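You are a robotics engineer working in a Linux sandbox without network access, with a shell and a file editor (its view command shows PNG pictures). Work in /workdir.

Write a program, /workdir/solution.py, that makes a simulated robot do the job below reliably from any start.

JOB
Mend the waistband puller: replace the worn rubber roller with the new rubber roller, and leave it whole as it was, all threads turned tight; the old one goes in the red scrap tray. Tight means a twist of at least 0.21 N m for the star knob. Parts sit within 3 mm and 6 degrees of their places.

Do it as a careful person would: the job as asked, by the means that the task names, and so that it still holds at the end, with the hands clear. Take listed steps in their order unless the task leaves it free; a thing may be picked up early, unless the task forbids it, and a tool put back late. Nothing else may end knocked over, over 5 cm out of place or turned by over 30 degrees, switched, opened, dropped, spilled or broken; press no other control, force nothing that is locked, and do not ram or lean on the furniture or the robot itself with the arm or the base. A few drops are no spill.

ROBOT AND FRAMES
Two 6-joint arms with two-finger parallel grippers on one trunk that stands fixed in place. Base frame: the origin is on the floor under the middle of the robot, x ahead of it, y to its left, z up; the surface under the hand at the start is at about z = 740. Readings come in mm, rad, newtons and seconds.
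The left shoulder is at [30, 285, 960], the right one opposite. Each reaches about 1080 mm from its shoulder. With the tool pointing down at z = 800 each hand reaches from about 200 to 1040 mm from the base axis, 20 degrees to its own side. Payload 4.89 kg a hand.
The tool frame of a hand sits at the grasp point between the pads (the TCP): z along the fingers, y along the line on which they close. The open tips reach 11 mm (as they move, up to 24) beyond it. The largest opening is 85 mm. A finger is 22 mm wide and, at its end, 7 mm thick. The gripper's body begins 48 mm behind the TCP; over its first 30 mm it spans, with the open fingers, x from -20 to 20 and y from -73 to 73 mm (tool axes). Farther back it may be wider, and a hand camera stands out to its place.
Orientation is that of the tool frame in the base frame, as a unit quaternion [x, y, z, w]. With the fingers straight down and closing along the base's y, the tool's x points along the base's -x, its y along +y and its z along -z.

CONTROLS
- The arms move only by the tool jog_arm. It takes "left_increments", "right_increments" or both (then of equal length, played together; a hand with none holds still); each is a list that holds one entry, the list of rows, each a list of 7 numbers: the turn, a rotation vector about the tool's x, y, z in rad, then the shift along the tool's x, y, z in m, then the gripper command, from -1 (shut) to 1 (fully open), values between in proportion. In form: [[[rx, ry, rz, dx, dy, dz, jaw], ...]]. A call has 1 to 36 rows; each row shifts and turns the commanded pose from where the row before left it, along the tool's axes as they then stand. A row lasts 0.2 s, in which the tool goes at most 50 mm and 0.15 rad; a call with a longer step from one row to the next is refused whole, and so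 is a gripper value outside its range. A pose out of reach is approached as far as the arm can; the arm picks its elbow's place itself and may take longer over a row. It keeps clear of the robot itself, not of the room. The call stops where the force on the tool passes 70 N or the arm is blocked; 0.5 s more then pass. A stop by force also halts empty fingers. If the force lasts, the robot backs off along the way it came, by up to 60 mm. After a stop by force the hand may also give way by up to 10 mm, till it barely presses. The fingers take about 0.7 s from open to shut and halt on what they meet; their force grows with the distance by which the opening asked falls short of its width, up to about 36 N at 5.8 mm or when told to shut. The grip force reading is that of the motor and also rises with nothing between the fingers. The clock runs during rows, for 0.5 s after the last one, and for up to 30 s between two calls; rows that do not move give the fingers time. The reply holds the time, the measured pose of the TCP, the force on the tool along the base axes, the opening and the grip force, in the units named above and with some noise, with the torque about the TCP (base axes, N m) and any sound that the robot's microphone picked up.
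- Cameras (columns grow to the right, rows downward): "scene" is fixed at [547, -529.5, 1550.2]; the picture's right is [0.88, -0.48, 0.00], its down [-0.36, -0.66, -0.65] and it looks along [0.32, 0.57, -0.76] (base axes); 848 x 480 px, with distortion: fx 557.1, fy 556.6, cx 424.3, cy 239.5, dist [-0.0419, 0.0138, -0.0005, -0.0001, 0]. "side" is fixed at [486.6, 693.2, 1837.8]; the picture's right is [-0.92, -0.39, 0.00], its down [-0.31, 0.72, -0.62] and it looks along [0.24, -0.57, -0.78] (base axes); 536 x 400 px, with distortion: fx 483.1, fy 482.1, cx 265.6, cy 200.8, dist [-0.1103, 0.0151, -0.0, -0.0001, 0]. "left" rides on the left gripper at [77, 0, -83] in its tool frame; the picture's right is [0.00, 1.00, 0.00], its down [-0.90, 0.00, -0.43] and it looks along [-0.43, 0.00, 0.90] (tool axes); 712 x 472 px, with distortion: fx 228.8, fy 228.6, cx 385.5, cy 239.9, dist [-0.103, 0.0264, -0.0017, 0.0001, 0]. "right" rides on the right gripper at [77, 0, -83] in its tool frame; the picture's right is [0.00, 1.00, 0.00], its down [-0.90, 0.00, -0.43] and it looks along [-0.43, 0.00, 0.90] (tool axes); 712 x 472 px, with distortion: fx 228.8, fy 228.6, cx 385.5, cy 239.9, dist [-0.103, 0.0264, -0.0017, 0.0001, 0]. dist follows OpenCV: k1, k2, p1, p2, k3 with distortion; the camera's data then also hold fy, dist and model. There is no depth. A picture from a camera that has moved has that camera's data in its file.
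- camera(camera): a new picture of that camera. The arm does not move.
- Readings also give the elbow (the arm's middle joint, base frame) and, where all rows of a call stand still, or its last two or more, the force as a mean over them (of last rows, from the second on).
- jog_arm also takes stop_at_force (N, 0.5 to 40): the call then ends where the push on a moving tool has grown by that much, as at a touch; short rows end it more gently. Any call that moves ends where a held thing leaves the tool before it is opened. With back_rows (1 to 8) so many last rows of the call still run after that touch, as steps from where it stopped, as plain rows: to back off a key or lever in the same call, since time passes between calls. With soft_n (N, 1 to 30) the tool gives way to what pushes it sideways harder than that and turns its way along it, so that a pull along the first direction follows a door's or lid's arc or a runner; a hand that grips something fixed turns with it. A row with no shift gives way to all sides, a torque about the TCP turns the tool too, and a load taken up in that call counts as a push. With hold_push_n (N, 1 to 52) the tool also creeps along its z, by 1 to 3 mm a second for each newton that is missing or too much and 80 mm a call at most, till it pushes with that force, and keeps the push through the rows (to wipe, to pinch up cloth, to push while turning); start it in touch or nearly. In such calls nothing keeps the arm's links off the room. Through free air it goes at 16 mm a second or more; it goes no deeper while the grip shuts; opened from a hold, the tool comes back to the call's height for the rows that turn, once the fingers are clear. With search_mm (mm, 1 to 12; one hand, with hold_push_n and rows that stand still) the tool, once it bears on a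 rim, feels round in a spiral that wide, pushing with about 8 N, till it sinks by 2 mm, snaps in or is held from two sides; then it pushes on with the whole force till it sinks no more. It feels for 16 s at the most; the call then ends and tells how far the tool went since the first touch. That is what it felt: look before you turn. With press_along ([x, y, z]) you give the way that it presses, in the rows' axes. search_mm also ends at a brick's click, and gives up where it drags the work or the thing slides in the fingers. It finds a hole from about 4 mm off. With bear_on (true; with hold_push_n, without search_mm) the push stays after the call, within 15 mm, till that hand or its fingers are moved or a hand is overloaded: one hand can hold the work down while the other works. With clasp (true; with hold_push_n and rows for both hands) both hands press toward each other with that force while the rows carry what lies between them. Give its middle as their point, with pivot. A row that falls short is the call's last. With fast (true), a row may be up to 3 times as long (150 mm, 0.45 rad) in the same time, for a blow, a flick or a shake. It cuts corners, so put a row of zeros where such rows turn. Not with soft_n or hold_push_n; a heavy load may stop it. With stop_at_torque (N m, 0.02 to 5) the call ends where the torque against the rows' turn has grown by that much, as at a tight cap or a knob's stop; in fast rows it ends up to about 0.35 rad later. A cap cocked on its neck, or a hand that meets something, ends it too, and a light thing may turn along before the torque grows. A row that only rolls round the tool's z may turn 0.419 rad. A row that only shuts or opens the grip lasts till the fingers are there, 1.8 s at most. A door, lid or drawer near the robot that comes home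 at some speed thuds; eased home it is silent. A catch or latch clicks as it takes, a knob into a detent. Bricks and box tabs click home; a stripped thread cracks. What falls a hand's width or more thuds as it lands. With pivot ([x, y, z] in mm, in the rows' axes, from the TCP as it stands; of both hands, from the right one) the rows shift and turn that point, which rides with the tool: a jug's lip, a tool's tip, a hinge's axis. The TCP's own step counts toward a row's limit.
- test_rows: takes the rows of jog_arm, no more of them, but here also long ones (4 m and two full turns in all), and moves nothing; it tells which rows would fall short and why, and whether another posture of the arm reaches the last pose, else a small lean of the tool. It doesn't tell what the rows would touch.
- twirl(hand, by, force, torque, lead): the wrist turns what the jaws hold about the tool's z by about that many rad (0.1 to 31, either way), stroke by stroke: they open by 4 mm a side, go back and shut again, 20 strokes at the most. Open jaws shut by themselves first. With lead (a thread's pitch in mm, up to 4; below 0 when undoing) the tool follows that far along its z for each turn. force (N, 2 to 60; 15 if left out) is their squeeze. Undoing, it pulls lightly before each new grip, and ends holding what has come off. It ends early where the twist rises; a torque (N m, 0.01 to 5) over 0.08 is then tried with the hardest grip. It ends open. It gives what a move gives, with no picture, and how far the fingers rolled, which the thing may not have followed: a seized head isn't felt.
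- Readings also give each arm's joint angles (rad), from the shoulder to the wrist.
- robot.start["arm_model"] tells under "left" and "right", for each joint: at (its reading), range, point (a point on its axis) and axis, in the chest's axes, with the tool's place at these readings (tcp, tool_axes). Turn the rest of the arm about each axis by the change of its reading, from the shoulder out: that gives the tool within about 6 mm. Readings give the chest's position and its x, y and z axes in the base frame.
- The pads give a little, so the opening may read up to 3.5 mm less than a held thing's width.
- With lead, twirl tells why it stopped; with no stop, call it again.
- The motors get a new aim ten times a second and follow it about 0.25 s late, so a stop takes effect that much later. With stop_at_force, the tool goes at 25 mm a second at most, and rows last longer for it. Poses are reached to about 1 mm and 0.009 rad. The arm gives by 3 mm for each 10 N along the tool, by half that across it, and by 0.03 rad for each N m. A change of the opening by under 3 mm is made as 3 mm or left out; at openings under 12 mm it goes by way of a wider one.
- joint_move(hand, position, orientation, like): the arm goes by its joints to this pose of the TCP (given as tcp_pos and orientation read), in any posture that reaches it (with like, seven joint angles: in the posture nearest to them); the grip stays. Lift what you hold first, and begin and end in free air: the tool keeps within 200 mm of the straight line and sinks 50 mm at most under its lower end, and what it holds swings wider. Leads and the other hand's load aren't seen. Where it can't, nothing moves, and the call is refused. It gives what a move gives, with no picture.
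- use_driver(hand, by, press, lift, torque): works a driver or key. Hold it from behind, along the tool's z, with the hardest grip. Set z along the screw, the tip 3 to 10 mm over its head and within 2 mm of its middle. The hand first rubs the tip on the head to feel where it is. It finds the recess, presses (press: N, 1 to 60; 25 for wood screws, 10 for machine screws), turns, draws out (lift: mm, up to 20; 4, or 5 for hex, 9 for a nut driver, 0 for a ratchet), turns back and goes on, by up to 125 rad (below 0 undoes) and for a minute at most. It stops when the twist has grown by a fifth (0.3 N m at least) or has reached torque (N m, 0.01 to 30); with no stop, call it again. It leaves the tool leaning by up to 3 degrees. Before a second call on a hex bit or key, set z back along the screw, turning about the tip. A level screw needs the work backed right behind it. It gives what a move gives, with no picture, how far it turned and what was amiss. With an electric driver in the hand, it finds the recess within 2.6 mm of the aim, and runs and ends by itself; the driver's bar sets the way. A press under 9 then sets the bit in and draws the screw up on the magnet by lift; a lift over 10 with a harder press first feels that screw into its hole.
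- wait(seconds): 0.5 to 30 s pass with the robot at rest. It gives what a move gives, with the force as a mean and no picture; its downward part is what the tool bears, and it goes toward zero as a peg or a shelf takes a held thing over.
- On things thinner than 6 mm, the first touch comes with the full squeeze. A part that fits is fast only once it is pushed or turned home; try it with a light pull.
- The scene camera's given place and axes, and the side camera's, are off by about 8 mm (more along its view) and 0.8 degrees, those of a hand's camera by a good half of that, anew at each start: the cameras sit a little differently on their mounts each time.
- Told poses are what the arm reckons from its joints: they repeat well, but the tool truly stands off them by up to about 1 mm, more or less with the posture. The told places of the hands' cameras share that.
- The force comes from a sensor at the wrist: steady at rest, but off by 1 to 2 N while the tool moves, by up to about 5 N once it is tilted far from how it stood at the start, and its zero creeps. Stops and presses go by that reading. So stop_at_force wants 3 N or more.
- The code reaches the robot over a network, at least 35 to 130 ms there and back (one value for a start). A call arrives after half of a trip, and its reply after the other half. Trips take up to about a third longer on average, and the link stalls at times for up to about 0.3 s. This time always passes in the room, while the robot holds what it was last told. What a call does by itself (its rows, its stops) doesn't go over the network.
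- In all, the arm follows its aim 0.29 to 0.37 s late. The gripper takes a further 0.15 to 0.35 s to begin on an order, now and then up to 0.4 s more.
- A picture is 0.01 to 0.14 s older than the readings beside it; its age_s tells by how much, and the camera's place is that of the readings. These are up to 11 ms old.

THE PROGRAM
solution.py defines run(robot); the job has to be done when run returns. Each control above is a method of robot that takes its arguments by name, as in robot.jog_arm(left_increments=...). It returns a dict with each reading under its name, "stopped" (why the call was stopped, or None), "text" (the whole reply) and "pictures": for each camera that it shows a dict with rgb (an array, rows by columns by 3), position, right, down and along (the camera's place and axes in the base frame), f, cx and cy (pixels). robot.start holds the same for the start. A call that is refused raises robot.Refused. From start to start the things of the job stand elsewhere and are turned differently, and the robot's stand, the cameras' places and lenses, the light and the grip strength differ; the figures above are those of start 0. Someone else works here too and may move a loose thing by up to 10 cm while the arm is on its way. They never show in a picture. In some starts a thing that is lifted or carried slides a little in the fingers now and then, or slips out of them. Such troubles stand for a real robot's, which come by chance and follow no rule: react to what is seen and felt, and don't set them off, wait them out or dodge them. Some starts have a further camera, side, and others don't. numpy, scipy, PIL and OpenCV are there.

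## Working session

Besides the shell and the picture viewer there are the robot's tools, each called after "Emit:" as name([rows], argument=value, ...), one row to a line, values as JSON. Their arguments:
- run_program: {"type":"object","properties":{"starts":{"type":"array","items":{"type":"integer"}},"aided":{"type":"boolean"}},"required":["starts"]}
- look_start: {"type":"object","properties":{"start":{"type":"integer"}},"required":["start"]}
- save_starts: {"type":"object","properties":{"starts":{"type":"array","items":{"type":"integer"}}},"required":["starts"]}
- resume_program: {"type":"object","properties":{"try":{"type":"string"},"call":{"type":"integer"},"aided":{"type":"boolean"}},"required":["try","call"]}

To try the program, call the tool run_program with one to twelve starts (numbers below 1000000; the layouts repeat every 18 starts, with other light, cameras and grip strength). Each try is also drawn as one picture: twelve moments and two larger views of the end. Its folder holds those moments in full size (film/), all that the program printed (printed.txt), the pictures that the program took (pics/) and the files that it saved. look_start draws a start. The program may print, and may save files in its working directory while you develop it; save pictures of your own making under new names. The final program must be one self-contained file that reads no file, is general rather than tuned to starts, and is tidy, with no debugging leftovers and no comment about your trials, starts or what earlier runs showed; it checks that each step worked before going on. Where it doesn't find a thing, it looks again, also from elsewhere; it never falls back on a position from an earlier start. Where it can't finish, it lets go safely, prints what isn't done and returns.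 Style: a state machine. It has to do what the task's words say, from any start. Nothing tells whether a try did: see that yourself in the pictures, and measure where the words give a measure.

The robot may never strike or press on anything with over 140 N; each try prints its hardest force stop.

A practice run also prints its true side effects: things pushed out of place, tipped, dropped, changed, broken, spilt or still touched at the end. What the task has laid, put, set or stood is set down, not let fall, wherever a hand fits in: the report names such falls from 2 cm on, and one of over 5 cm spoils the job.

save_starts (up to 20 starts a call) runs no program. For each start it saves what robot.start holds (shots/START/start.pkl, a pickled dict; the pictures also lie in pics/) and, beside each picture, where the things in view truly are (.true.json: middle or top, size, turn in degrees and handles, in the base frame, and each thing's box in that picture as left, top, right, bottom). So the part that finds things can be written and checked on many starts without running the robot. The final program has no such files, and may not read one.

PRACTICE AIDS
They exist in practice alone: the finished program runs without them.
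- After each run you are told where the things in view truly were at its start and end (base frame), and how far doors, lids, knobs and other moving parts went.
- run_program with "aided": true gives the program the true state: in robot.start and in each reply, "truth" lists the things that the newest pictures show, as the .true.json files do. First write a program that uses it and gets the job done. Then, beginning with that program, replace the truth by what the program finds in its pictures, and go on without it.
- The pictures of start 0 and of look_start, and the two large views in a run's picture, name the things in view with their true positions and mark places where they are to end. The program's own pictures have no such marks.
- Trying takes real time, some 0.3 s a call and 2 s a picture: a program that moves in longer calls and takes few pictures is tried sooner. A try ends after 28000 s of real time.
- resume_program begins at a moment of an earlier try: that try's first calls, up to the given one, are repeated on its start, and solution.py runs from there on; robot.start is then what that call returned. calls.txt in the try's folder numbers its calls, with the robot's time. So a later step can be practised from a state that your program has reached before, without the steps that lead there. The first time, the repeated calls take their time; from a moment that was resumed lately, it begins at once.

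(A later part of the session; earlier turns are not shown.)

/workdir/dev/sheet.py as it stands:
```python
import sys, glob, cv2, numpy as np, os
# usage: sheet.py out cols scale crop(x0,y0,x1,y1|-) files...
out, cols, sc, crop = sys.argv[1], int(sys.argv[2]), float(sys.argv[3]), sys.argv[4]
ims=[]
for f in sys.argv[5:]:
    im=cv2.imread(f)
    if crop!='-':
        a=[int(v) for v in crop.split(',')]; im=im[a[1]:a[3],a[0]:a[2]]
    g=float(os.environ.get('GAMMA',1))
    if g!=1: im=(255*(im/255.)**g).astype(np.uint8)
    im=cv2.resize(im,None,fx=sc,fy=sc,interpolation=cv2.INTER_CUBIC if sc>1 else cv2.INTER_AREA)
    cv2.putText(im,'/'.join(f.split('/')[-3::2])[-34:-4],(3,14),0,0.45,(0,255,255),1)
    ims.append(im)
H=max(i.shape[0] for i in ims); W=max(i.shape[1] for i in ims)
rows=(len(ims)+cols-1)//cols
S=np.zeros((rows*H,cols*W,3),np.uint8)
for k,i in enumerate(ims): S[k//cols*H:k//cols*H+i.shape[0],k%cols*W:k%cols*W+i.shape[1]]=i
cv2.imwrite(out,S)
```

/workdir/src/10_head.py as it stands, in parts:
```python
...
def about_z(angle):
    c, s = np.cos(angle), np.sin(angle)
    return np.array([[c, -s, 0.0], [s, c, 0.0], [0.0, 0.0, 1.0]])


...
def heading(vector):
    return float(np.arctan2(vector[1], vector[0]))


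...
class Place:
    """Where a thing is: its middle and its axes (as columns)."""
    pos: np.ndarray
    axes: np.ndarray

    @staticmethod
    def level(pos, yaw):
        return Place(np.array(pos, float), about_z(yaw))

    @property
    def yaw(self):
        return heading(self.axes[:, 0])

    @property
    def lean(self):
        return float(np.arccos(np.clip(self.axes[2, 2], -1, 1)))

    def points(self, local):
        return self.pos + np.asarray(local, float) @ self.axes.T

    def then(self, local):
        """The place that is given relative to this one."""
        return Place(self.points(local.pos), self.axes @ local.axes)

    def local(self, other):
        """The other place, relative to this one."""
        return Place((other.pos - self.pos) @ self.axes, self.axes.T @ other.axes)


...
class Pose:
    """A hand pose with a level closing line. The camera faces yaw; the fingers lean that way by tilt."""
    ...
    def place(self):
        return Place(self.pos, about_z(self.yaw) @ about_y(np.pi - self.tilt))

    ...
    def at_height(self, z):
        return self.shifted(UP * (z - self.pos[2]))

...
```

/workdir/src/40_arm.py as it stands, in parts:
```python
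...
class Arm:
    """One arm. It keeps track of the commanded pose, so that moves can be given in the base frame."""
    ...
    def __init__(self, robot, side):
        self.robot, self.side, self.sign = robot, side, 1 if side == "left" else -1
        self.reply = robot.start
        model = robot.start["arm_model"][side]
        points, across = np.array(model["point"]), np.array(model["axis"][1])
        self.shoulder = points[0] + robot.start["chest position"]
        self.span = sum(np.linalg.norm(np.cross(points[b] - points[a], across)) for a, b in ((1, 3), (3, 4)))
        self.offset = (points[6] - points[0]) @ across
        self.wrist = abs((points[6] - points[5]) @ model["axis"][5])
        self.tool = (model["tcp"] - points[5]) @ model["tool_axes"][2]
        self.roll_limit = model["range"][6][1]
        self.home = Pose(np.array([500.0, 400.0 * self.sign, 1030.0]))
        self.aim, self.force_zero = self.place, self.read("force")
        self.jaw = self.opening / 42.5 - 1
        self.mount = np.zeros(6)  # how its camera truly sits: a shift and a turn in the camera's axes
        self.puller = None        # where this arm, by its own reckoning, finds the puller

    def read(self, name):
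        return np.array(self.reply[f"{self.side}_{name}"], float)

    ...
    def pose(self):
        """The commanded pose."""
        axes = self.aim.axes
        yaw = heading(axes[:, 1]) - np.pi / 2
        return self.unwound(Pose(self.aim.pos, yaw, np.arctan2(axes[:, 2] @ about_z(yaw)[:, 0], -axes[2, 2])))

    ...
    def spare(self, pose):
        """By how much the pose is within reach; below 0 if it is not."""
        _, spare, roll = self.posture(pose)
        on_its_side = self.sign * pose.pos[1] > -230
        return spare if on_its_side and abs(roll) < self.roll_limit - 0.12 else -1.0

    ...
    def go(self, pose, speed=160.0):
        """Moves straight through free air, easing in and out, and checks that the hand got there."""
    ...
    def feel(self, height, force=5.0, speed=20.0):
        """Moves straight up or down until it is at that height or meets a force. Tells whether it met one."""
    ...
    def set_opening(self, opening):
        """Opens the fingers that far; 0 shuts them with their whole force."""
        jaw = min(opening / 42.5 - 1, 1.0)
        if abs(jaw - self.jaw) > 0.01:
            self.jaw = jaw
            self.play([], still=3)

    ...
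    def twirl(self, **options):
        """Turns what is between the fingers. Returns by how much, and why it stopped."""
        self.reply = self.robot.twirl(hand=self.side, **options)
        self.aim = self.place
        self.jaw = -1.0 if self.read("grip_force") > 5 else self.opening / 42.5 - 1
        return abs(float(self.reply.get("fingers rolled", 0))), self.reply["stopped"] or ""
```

View /workdir/v/a.png

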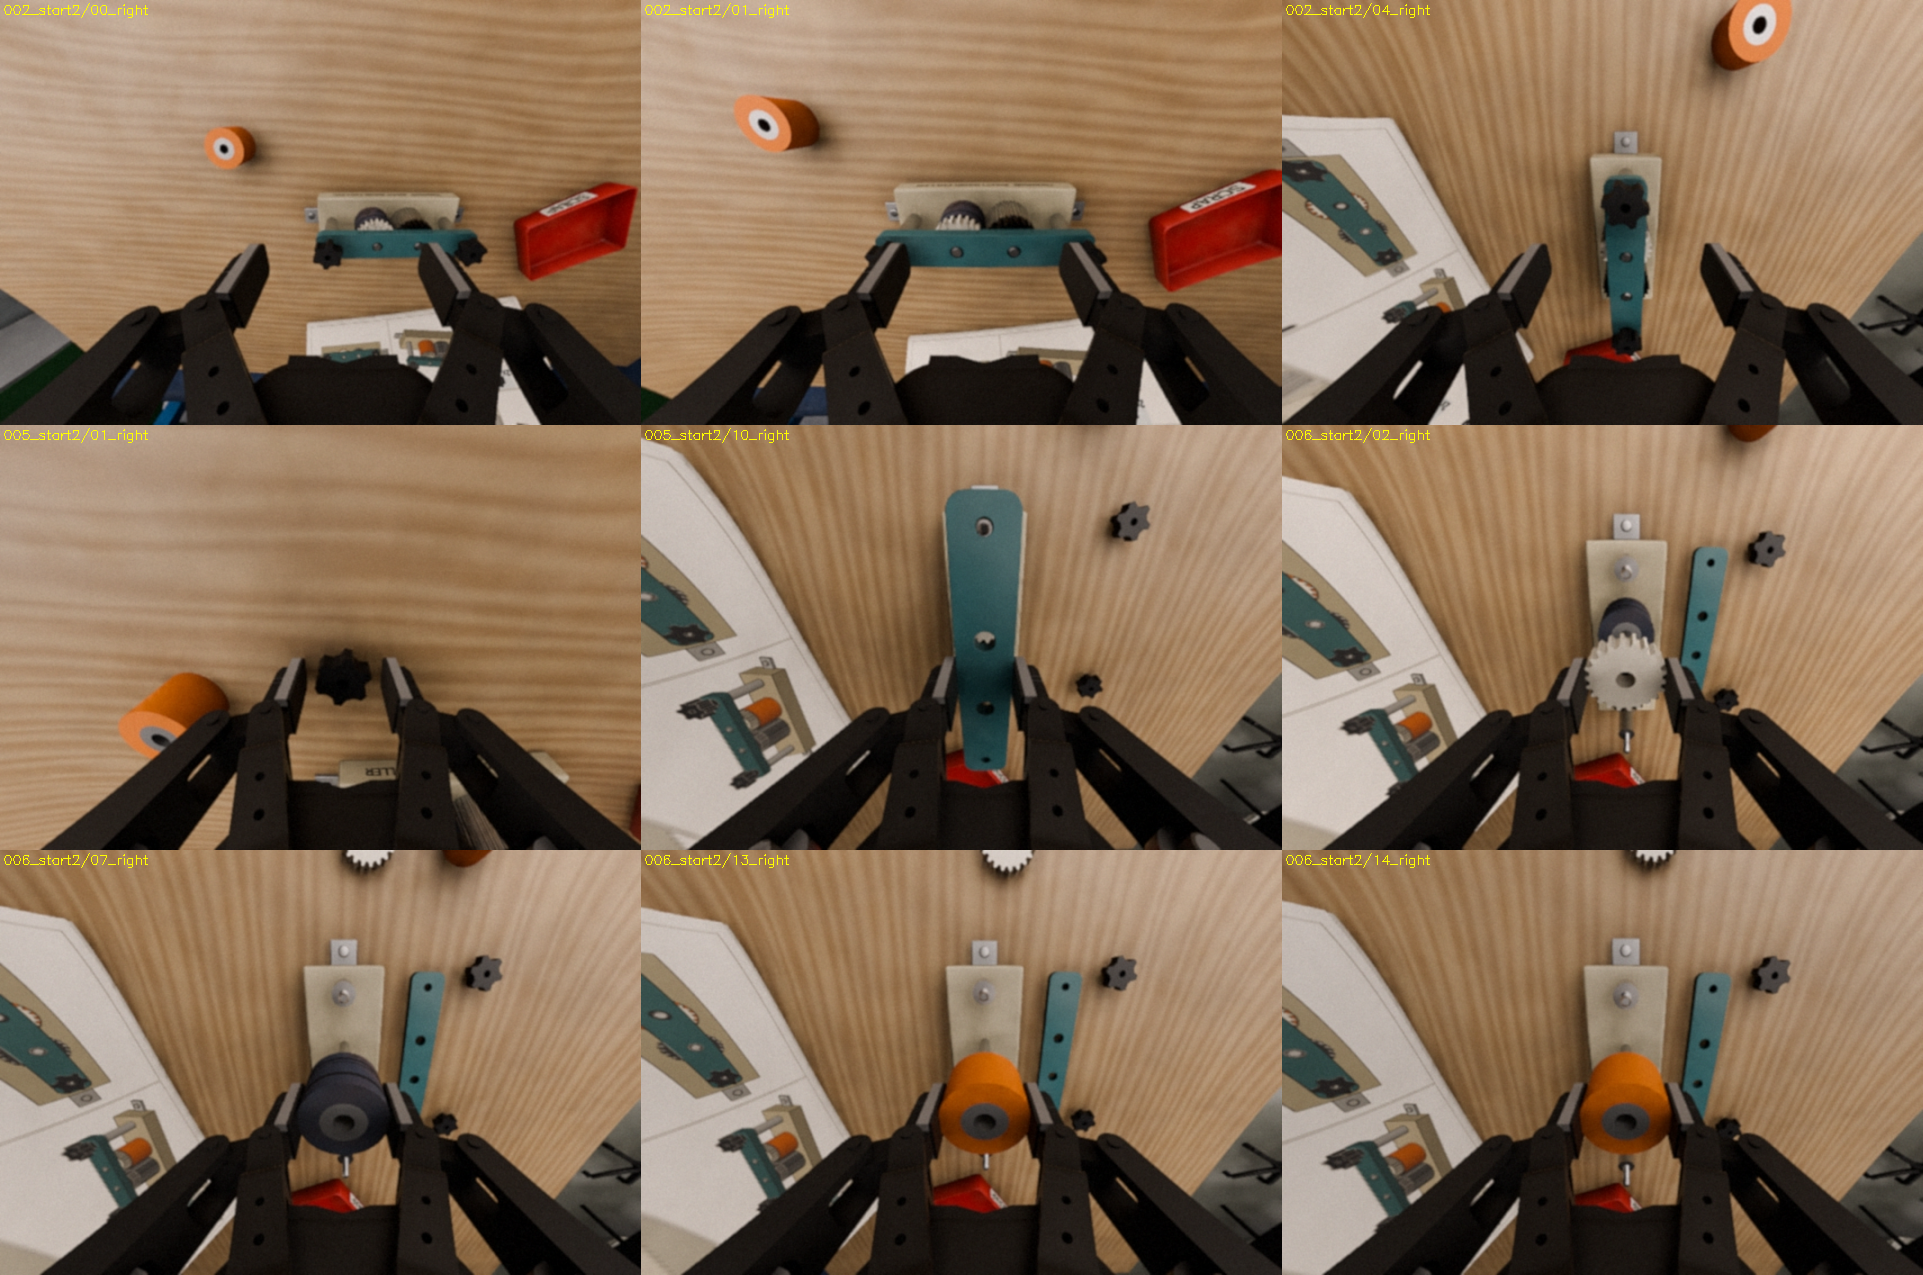

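```bash
cd /workdir; cat > dev/collect.py <<'E'


import pickle
def run(robot):
    arms = [Arm(robot, "left"), Arm(robot, "right")]
    log = []
    truth = {}
    def note(r):
        for t in r.get("truth", []):
            truth.setdefault(t["name"], t)
    note(robot.start)
    def snap(cam, tag, arm=None):
        r = robot.camera(camera=cam); note(r)
        p = r["pictures"][cam]
        log.append(dict(cam=cam, tag=tag, truth=r.get("truth"), opening=arm.opening if arm else None, tool=(arm.place.pos, arm.place.axes) if arm else None,
                        pic={k: v for k, v in p.items() if k != "rgb"}, png=cv2.imencode(".png", p["rgb"][..., ::-1])[1]))
    start = {k: v for k, v in robot.start.items() if k != "pictures"}
    start["pictures"] = {c: {k: v for k, v in p.items() if k != "rgb"} for c, p in robot.start["pictures"].items()}
    try:
        for a in arms:
            a.go(Pose(np.array([560., 170 * a.sign, 1030]), 0, 0.5)); snap(a.side, "lookout", a)
        for a in arms: a.go(a.home)
        snap("scene", "scene")
        c = np.array(truth["bearing plate"]["centre"], float)
        for a in arms:
            u = c - a.shoulder; h = heading(u); u = about_z(h)[:, 0]
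            for dy, z in ((-1.45, 930), (0, 900), (1.45, 930), (2.7, 950)):
                d = about_z(h + dy)[:, 0]
                for back in range(50, 300, 10):
                    p = Pose(c - back * u + 40 * d, h + dy).at_height(z)
                    if a.spare(p) > 15: break
                print(a.side, dy, back, p)
                a.go(p); snap(a.side, "calib", a)
            p = Pose(c + (-5, 45 * a.sign, 60))
            if a.spare(p) > 8:
                a.go(p); a.set_opening(0); snap(a.side, "shut", a)
                print("touch", a.feel(830, 4.0, 10), a.height, a.read("force"), a.opening)
                a.go(p); a.set_opening(85)
            for name in ("new rubber roller", "red scrap tray"):
                t = truth[name]; q = np.array(t.get("centre", t.get("top")), float)
                p = Pose(q, heading(q - a.shoulder)).at_height(882)
                if a.spare(p) > 8 and q[0] < 900:
                    a.go(a.pose.at_height(890)); a.go(p); snap(a.side, name, a)
            a.go(Pose(np.array([650., 250 * a.sign, 950])))
            a.go(a.home)
    except Exception as e:
        import traceback; traceback.print_exc(); print("ERR", e)
    pickle.dump(dict(start=start, log=log), open("log.pkl", "wb"))
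    print("t", arms[1].reply["t"])
E
cat src/10_head.py src/20_shapes.py src/40_arm.py dev/collect.py > solution.py; python3 -c "import solution"
```

```text
(no output)
```

Emit:
run_program(starts=[0,3], aided=true)

```text
start 0: the program ran to its end; ended at 0 s after 1 calls; force stops 0; side effects: none; picture: runs/010_start0/film.png
truly, at the start (base frame, mm): new rubber roller middle [847.0, -292.0, 758.0], turned 43.0 degrees; nylon gear middle [870.0, -123.0, 806.0], turned -90.0 degrees; bearing plate middle [870.0, -100.0, 818.0], turned -90.0 degrees; star knob middle [870.0, -23.0, 832.0], turned -90.0 degrees; star knob middle [870.0, -177.0, 832.0], turned -90.0 degrees; worn rubber roller middle [870.0, -123.0, 782.0], turned -90.0 degrees; red scrap tray top [860.0, 213.0, 744.0], turned -105.0 degrees
truly, at the end (base frame, mm): new rubber roller middle [847.0, -292.0, 758.0], turned 43.0 degrees; nylon gear middle [870.0, -123.0, 806.0], turned -90.0 degrees; bearing plate middle [870.0, -100.0, 818.0], turned -90.0 degrees; star knob middle [870.0, -23.0, 832.0], turned -90.0 degrees; star knob middle [870.0, -177.0, 832.0], turned -90.0 degrees; worn rubber roller middle [870.0, -123.0, 782.0], turned -90.0 degrees; red scrap tray top [860.0, 213.0, 744.0], turned -105.0 degrees
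Traceback (most recent call last):
  File "solution.py", line 398, in run
    a.go(Pose(np.array([560., 170 * a.sign, 1030]), 0, 0.5)); snap(a.side, "lookout", a)
    ~~~~^^^^^^^^^^^^^^^^^^^^^^^^^^^^^^^^^^^^^^^^^^^^^^^^^^^^
  File "solution.py", line 327, in go
    stopped = self.play(path)
  File "solution.py", line 307, in play
    self.reply = self.robot.jog_arm(**{f"{self.side}_increments": [chunk]}, **options)
                 ~~~~~~~~~~~~~~~~~~^^^^^^^^^^^^^^^^^^^^^^^^^^^^^^^^^^^^^^^^^^^^^^^^^^^
Refused: 1.0023529411764707 is not a number from -1 to 1
ERR 1.0023529411764707 is not a number from -1 to 1
t 0.0

start 3: the program ran to its end; ended at 0 s after 1 calls; force stops 0; side effects: none; picture: runs/010_start3/film.png
truly, at the start (base frame, mm): new rubber roller middle [940.0, -20.0, 758.0], turned 136.0 degrees; nylon gear middle [870.0, 77.0, 806.0], turned -90.0 degrees; bearing plate middle [870.0, 100.0, 818.0], turned -90.0 degrees; star knob middle [870.0, 177.0, 832.0], turned -90.0 degrees; star knob middle [870.0, 23.0, 832.0], turned -90.0 degrees; worn rubber roller middle [870.0, 77.0, 782.0], turned -90.0 degrees; red scrap tray top [841.0, 352.0, 744.0], turned -70.0 degrees; red scrap tray middle [841.0, 352.0, 755.0], turned -70.0 degrees
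truly, at the end (base frame, mm): new rubber roller middle [940.0, -20.0, 758.0], turned 136.0 degrees; nylon gear middle [870.0, 77.0, 806.0], turned -90.0 degrees; bearing plate middle [870.0, 100.0, 818.0], turned -90.0 degrees; star knob middle [870.0, 177.0, 832.0], turned -90.0 degrees; star knob middle [870.0, 23.0, 832.0], turned -90.0 degrees; worn rubber roller middle [870.0, 77.0, 782.0], turned -90.0 degrees; red scrap tray top [841.0, 352.0, 744.0], turned -70.0 degrees; red scrap tray middle [841.0, 352.0, 755.0], turned -70.0 degrees
Traceback (most recent call last):
  File "solution.py", line 398, in run
    a.go(Pose(np.array([560., 170 * a.sign, 1030]), 0, 0.5)); snap(a.side, "lookout", a)
    ~~~~^^^^^^^^^^^^^^^^^^^^^^^^^^^^^^^^^^^^^^^^^^^^^^^^^^^^
  File "solution.py", line 327, in go
    stopped = self.play(path)
  File "solution.py", line 307, in play
    self.reply = self.robot.jog_arm(**{f"{self.side}_increments": [chunk]}, **options)
                 ~~~~~~~~~~~~~~~~~~^^^^^^^^^^^^^^^^^^^^^^^^^^^^^^^^^^^^^^^^^^^^^^^^^^^
Refused: 1.0070588235294116 is not a number from -1 to 1
ERR 1.0070588235294116 is not a number from -1 to 1
t 0.0
```

```bash
cd /workdir; python3 - <<'E'
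p='src/40_arm.py'; s=open(p).read()
s=s.replace("        self.jaw = self.opening / 42.5 - 1\n","        self.jaw = self.jaw_now()\n")
s=s.replace("""        self.jaw = -1.0 if self.read("grip_force") > 5 else self.opening / 42.5 - 1\n""","        self.jaw = self.jaw_now()\n")
s=s.replace('''    @property
    def pose(self):''','''    def jaw_now(self):
        """The gripper command that keeps the fingers as they are."""
        return -1.0 if self.read("grip_force") > 5 else min(self.opening / 42.5 - 1, 1.0)

    @property
    def pose(self):''')
open(p,'w').write(s)
E
cat src/10_head.py src/20_shapes.py src/40_arm.py dev/collect.py > solution.py; python3 -c "import solution"
```

```text
(no output)
```

Emit:
run_program(starts=[0,3], aided=true)

```text
start 0: the program ran to its end; ended at 104 s after 44 calls; force stops 0; side effects: none; picture: runs/011_start0/film.png
truly, at the start (base frame, mm): new rubber roller middle [847.0, -292.0, 758.0], turned 43.0 degrees; nylon gear middle [870.0, -123.0, 806.0], turned -90.0 degrees; bearing plate middle [870.0, -100.0, 818.0], turned -90.0 degrees; star knob middle [870.0, -23.0, 832.0], turned -90.0 degrees; star knob middle [870.0, -177.0, 832.0], turned -90.0 degrees; worn rubber roller middle [870.0, -123.0, 782.0], turned -90.0 degrees; red scrap tray top [860.0, 213.0, 744.0], turned -105.0 degrees
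truly, at the end (base frame, mm): new rubber roller middle [847.0, -292.0, 758.0], turned 43.0 degrees; nylon gear middle [870.0, -123.0, 806.0], turned -90.0 degrees; bearing plate middle [870.0, -100.0, 818.0], turned -90.0 degrees; star knob middle [870.0, -23.0, 832.0], turned -90.0 degrees; star knob middle [870.0, -177.0, 832.0], turned -90.0 degrees; worn rubber roller middle [870.0, -123.0, 782.0], turned -90.0 degrees; red scrap tray top [860.0, 213.0, 744.0], turned -105.0 degrees
left -1.45 90 Pose(pos=array([776.86865039, -87.39318519, 930.        ]), yaw=-2.020769390298894, tilt=0.0)
left 0 120 Pose(pos=array([802.68115693, -56.77762885, 900.        ]), yaw=-0.5707693902988944, tilt=0.0)
left 1.45 90 Pose(pos=array([819.77605973, -20.56489514, 930.        ]), yaw=0.8792306097011056, tilt=0.0)
left 2.7 50 Pose(pos=array([806.73136366, -39.06258765, 950.        ]), yaw=2.129230609701106, tilt=0.0)
right -1.45 50 Pose(pos=array([ 842.57263263, -153.53249893,  930.        ]), yaw=-1.073715796326876, tilt=0.0)
right 0 50 Pose(pos=array([ 860.69963514, -103.67467188,  900.        ]), yaw=0.3762842036731241, tilt=0.0)
right 1.45 50 Pose(pos=array([813.38947652, -79.67175477, 930.        ]), yaw=1.826284203673124, tilt=0.0)
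right 2.7 50 Pose(pos=array([ 783.58344925, -115.76287803,  950.        ]), yaw=3.0762842036731244, tilt=0.0)
touch True 847.5 [-0.5  0.2  1. ] 0.0
t 103.6

start 3: the program ran to its end; ended at 102 s after 43 calls; force stops 0; side effects: none; picture: runs/011_start3/film.png
truly, at the start (base frame, mm): new rubber roller middle [940.0, -20.0, 758.0], turned 136.0 degrees; nylon gear middle [870.0, 77.0, 806.0], turned -90.0 degrees; bearing plate middle [870.0, 100.0, 818.0], turned -90.0 degrees; star knob middle [870.0, 177.0, 832.0], turned -90.0 degrees; star knob middle [870.0, 23.0, 832.0], turned -90.0 degrees; worn rubber roller middle [870.0, 77.0, 782.0], turned -90.0 degrees; red scrap tray top [841.0, 352.0, 744.0], turned -70.0 degrees; red scrap tray middle [841.0, 352.0, 755.0], turned -70.0 degrees
truly, at the end (base frame, mm): new rubber roller middle [940.0, -20.0, 758.0], turned 136.0 degrees; nylon gear middle [870.0, 77.0, 806.0], turned -90.0 degrees; bearing plate middle [870.0, 100.0, 818.0], turned -90.0 degrees; star knob middle [870.0, 177.0, 832.0], turned -90.0 degrees; star knob middle [870.0, 23.0, 832.0], turned -90.0 degrees; worn rubber roller middle [870.0, 77.0, 782.0], turned -90.0 degrees; red scrap tray top [841.0, 352.0, 744.0], turned -70.0 degrees; red scrap tray middle [841.0, 352.0, 755.0], turned -70.0 degrees
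left -1.45 50 Pose(pos=array([813.38730589,  79.6778006 , 930.        ]), yaw=-1.8263909985076034, tilt=0.0)
left 0 50 Pose(pos=array([860.70002763, 103.67566509, 900.        ]), yaw=-0.37639099850760355, tilt=0.0)
left 1.45 50 Pose(pos=array([842.57834978, 153.53542773, 930.        ]), yaw=1.0736090014923965, tilt=0.0)
left 2.7 50 Pose(pos=array([796.15237558, 147.56907541, 950.        ]), yaw=2.3236090014923967, tilt=0.0)
touch True 848.1 [ 0.1 -0.4  1.7] 0.0
right -1.45 90 Pose(pos=array([819.7691145 ,  20.56928678, 930.        ]), yaw=-0.879318044898139, tilt=0.0)
right 0 120 Pose(pos=array([802.67737803,  56.78351505, 900.        ]), yaw=0.5706819551018609, tilt=0.0)
right 1.45 90 Pose(pos=array([776.86754846,  87.4013282 , 930.        ]), yaw=2.020681955101861, tilt=0.0)
right 2.7 50 Pose(pos=array([788.25617967,  67.8404539 , 950.        ]), yaw=3.2706819551018613, tilt=0.0)
t 101.8
```

```bash
cd /workdir; ls -la --time-style=full-iso runs/011_start*/ | head -30; python3 dev/sheet.py v/a.png 3 0.9 - $(ls runs/011_start0/pics/*.png | tail -n +5 | head -12)
```

```text
runs/011_start0/:
total 7844
drwxr-xr-x  4 agent agent    4096 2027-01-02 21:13:58.232139193 +0000 .
drwxr-xr-x 14 agent agent    4096 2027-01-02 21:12:33.008135598 +0000 ..
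-rw-r--r--  1 agent agent     766 1970-01-01 00:00:00.000000000 +0000 calls.txt
drwxr-xr-x  2 agent agent    4096 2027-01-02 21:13:58.196139191 +0000 film
-rw-r--r--  1 agent agent 1587539 1970-01-01 00:00:00.000000000 +0000 film.png
-rw-r--r--  1 agent agent 6394459 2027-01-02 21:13:52.027361987 +0000 log.pkl
drwxr-xr-x  2 agent agent    4096 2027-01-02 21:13:47.752940900 +0000 pics
-rw-r--r--  1 agent agent     909 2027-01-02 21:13:52.027361987 +0000 printed.txt
-rw-r--r--  1 agent agent   18792 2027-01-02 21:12:33.016513705 +0000 solution.py

runs/011_start3/:
total 7080
drwxr-xr-x  4 agent agent    4096 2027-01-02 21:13:55.520139078 +0000 .
drwxr-xr-x 14 agent agent    4096 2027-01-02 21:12:33.008135598 +0000 ..
-rw-r--r--  1 agent agent     748 1970-01-01 00:00:00.000000000 +0000 calls.txt
drwxr-xr-x  2 agent agent    4096 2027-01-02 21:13:55.496139077 +0000 film
-rw-r--r--  1 agent agent 1634153 1970-01-01 00:00:00.000000000 +0000 film.png
-rw-r--r--  1 agent agent 5568204 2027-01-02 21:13:49.616138829 +0000 log.pkl
drwxr-xr-x  2 agent agent    4096 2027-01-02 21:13:41.077781996 +0000 pics
-rw-r--r--  1 agent agent     903 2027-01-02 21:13:49.616138829 +0000 printed.txt
-rw-r--r--  1 agent agent   18792 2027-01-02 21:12:32.835367475 +0000 solution.py
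```

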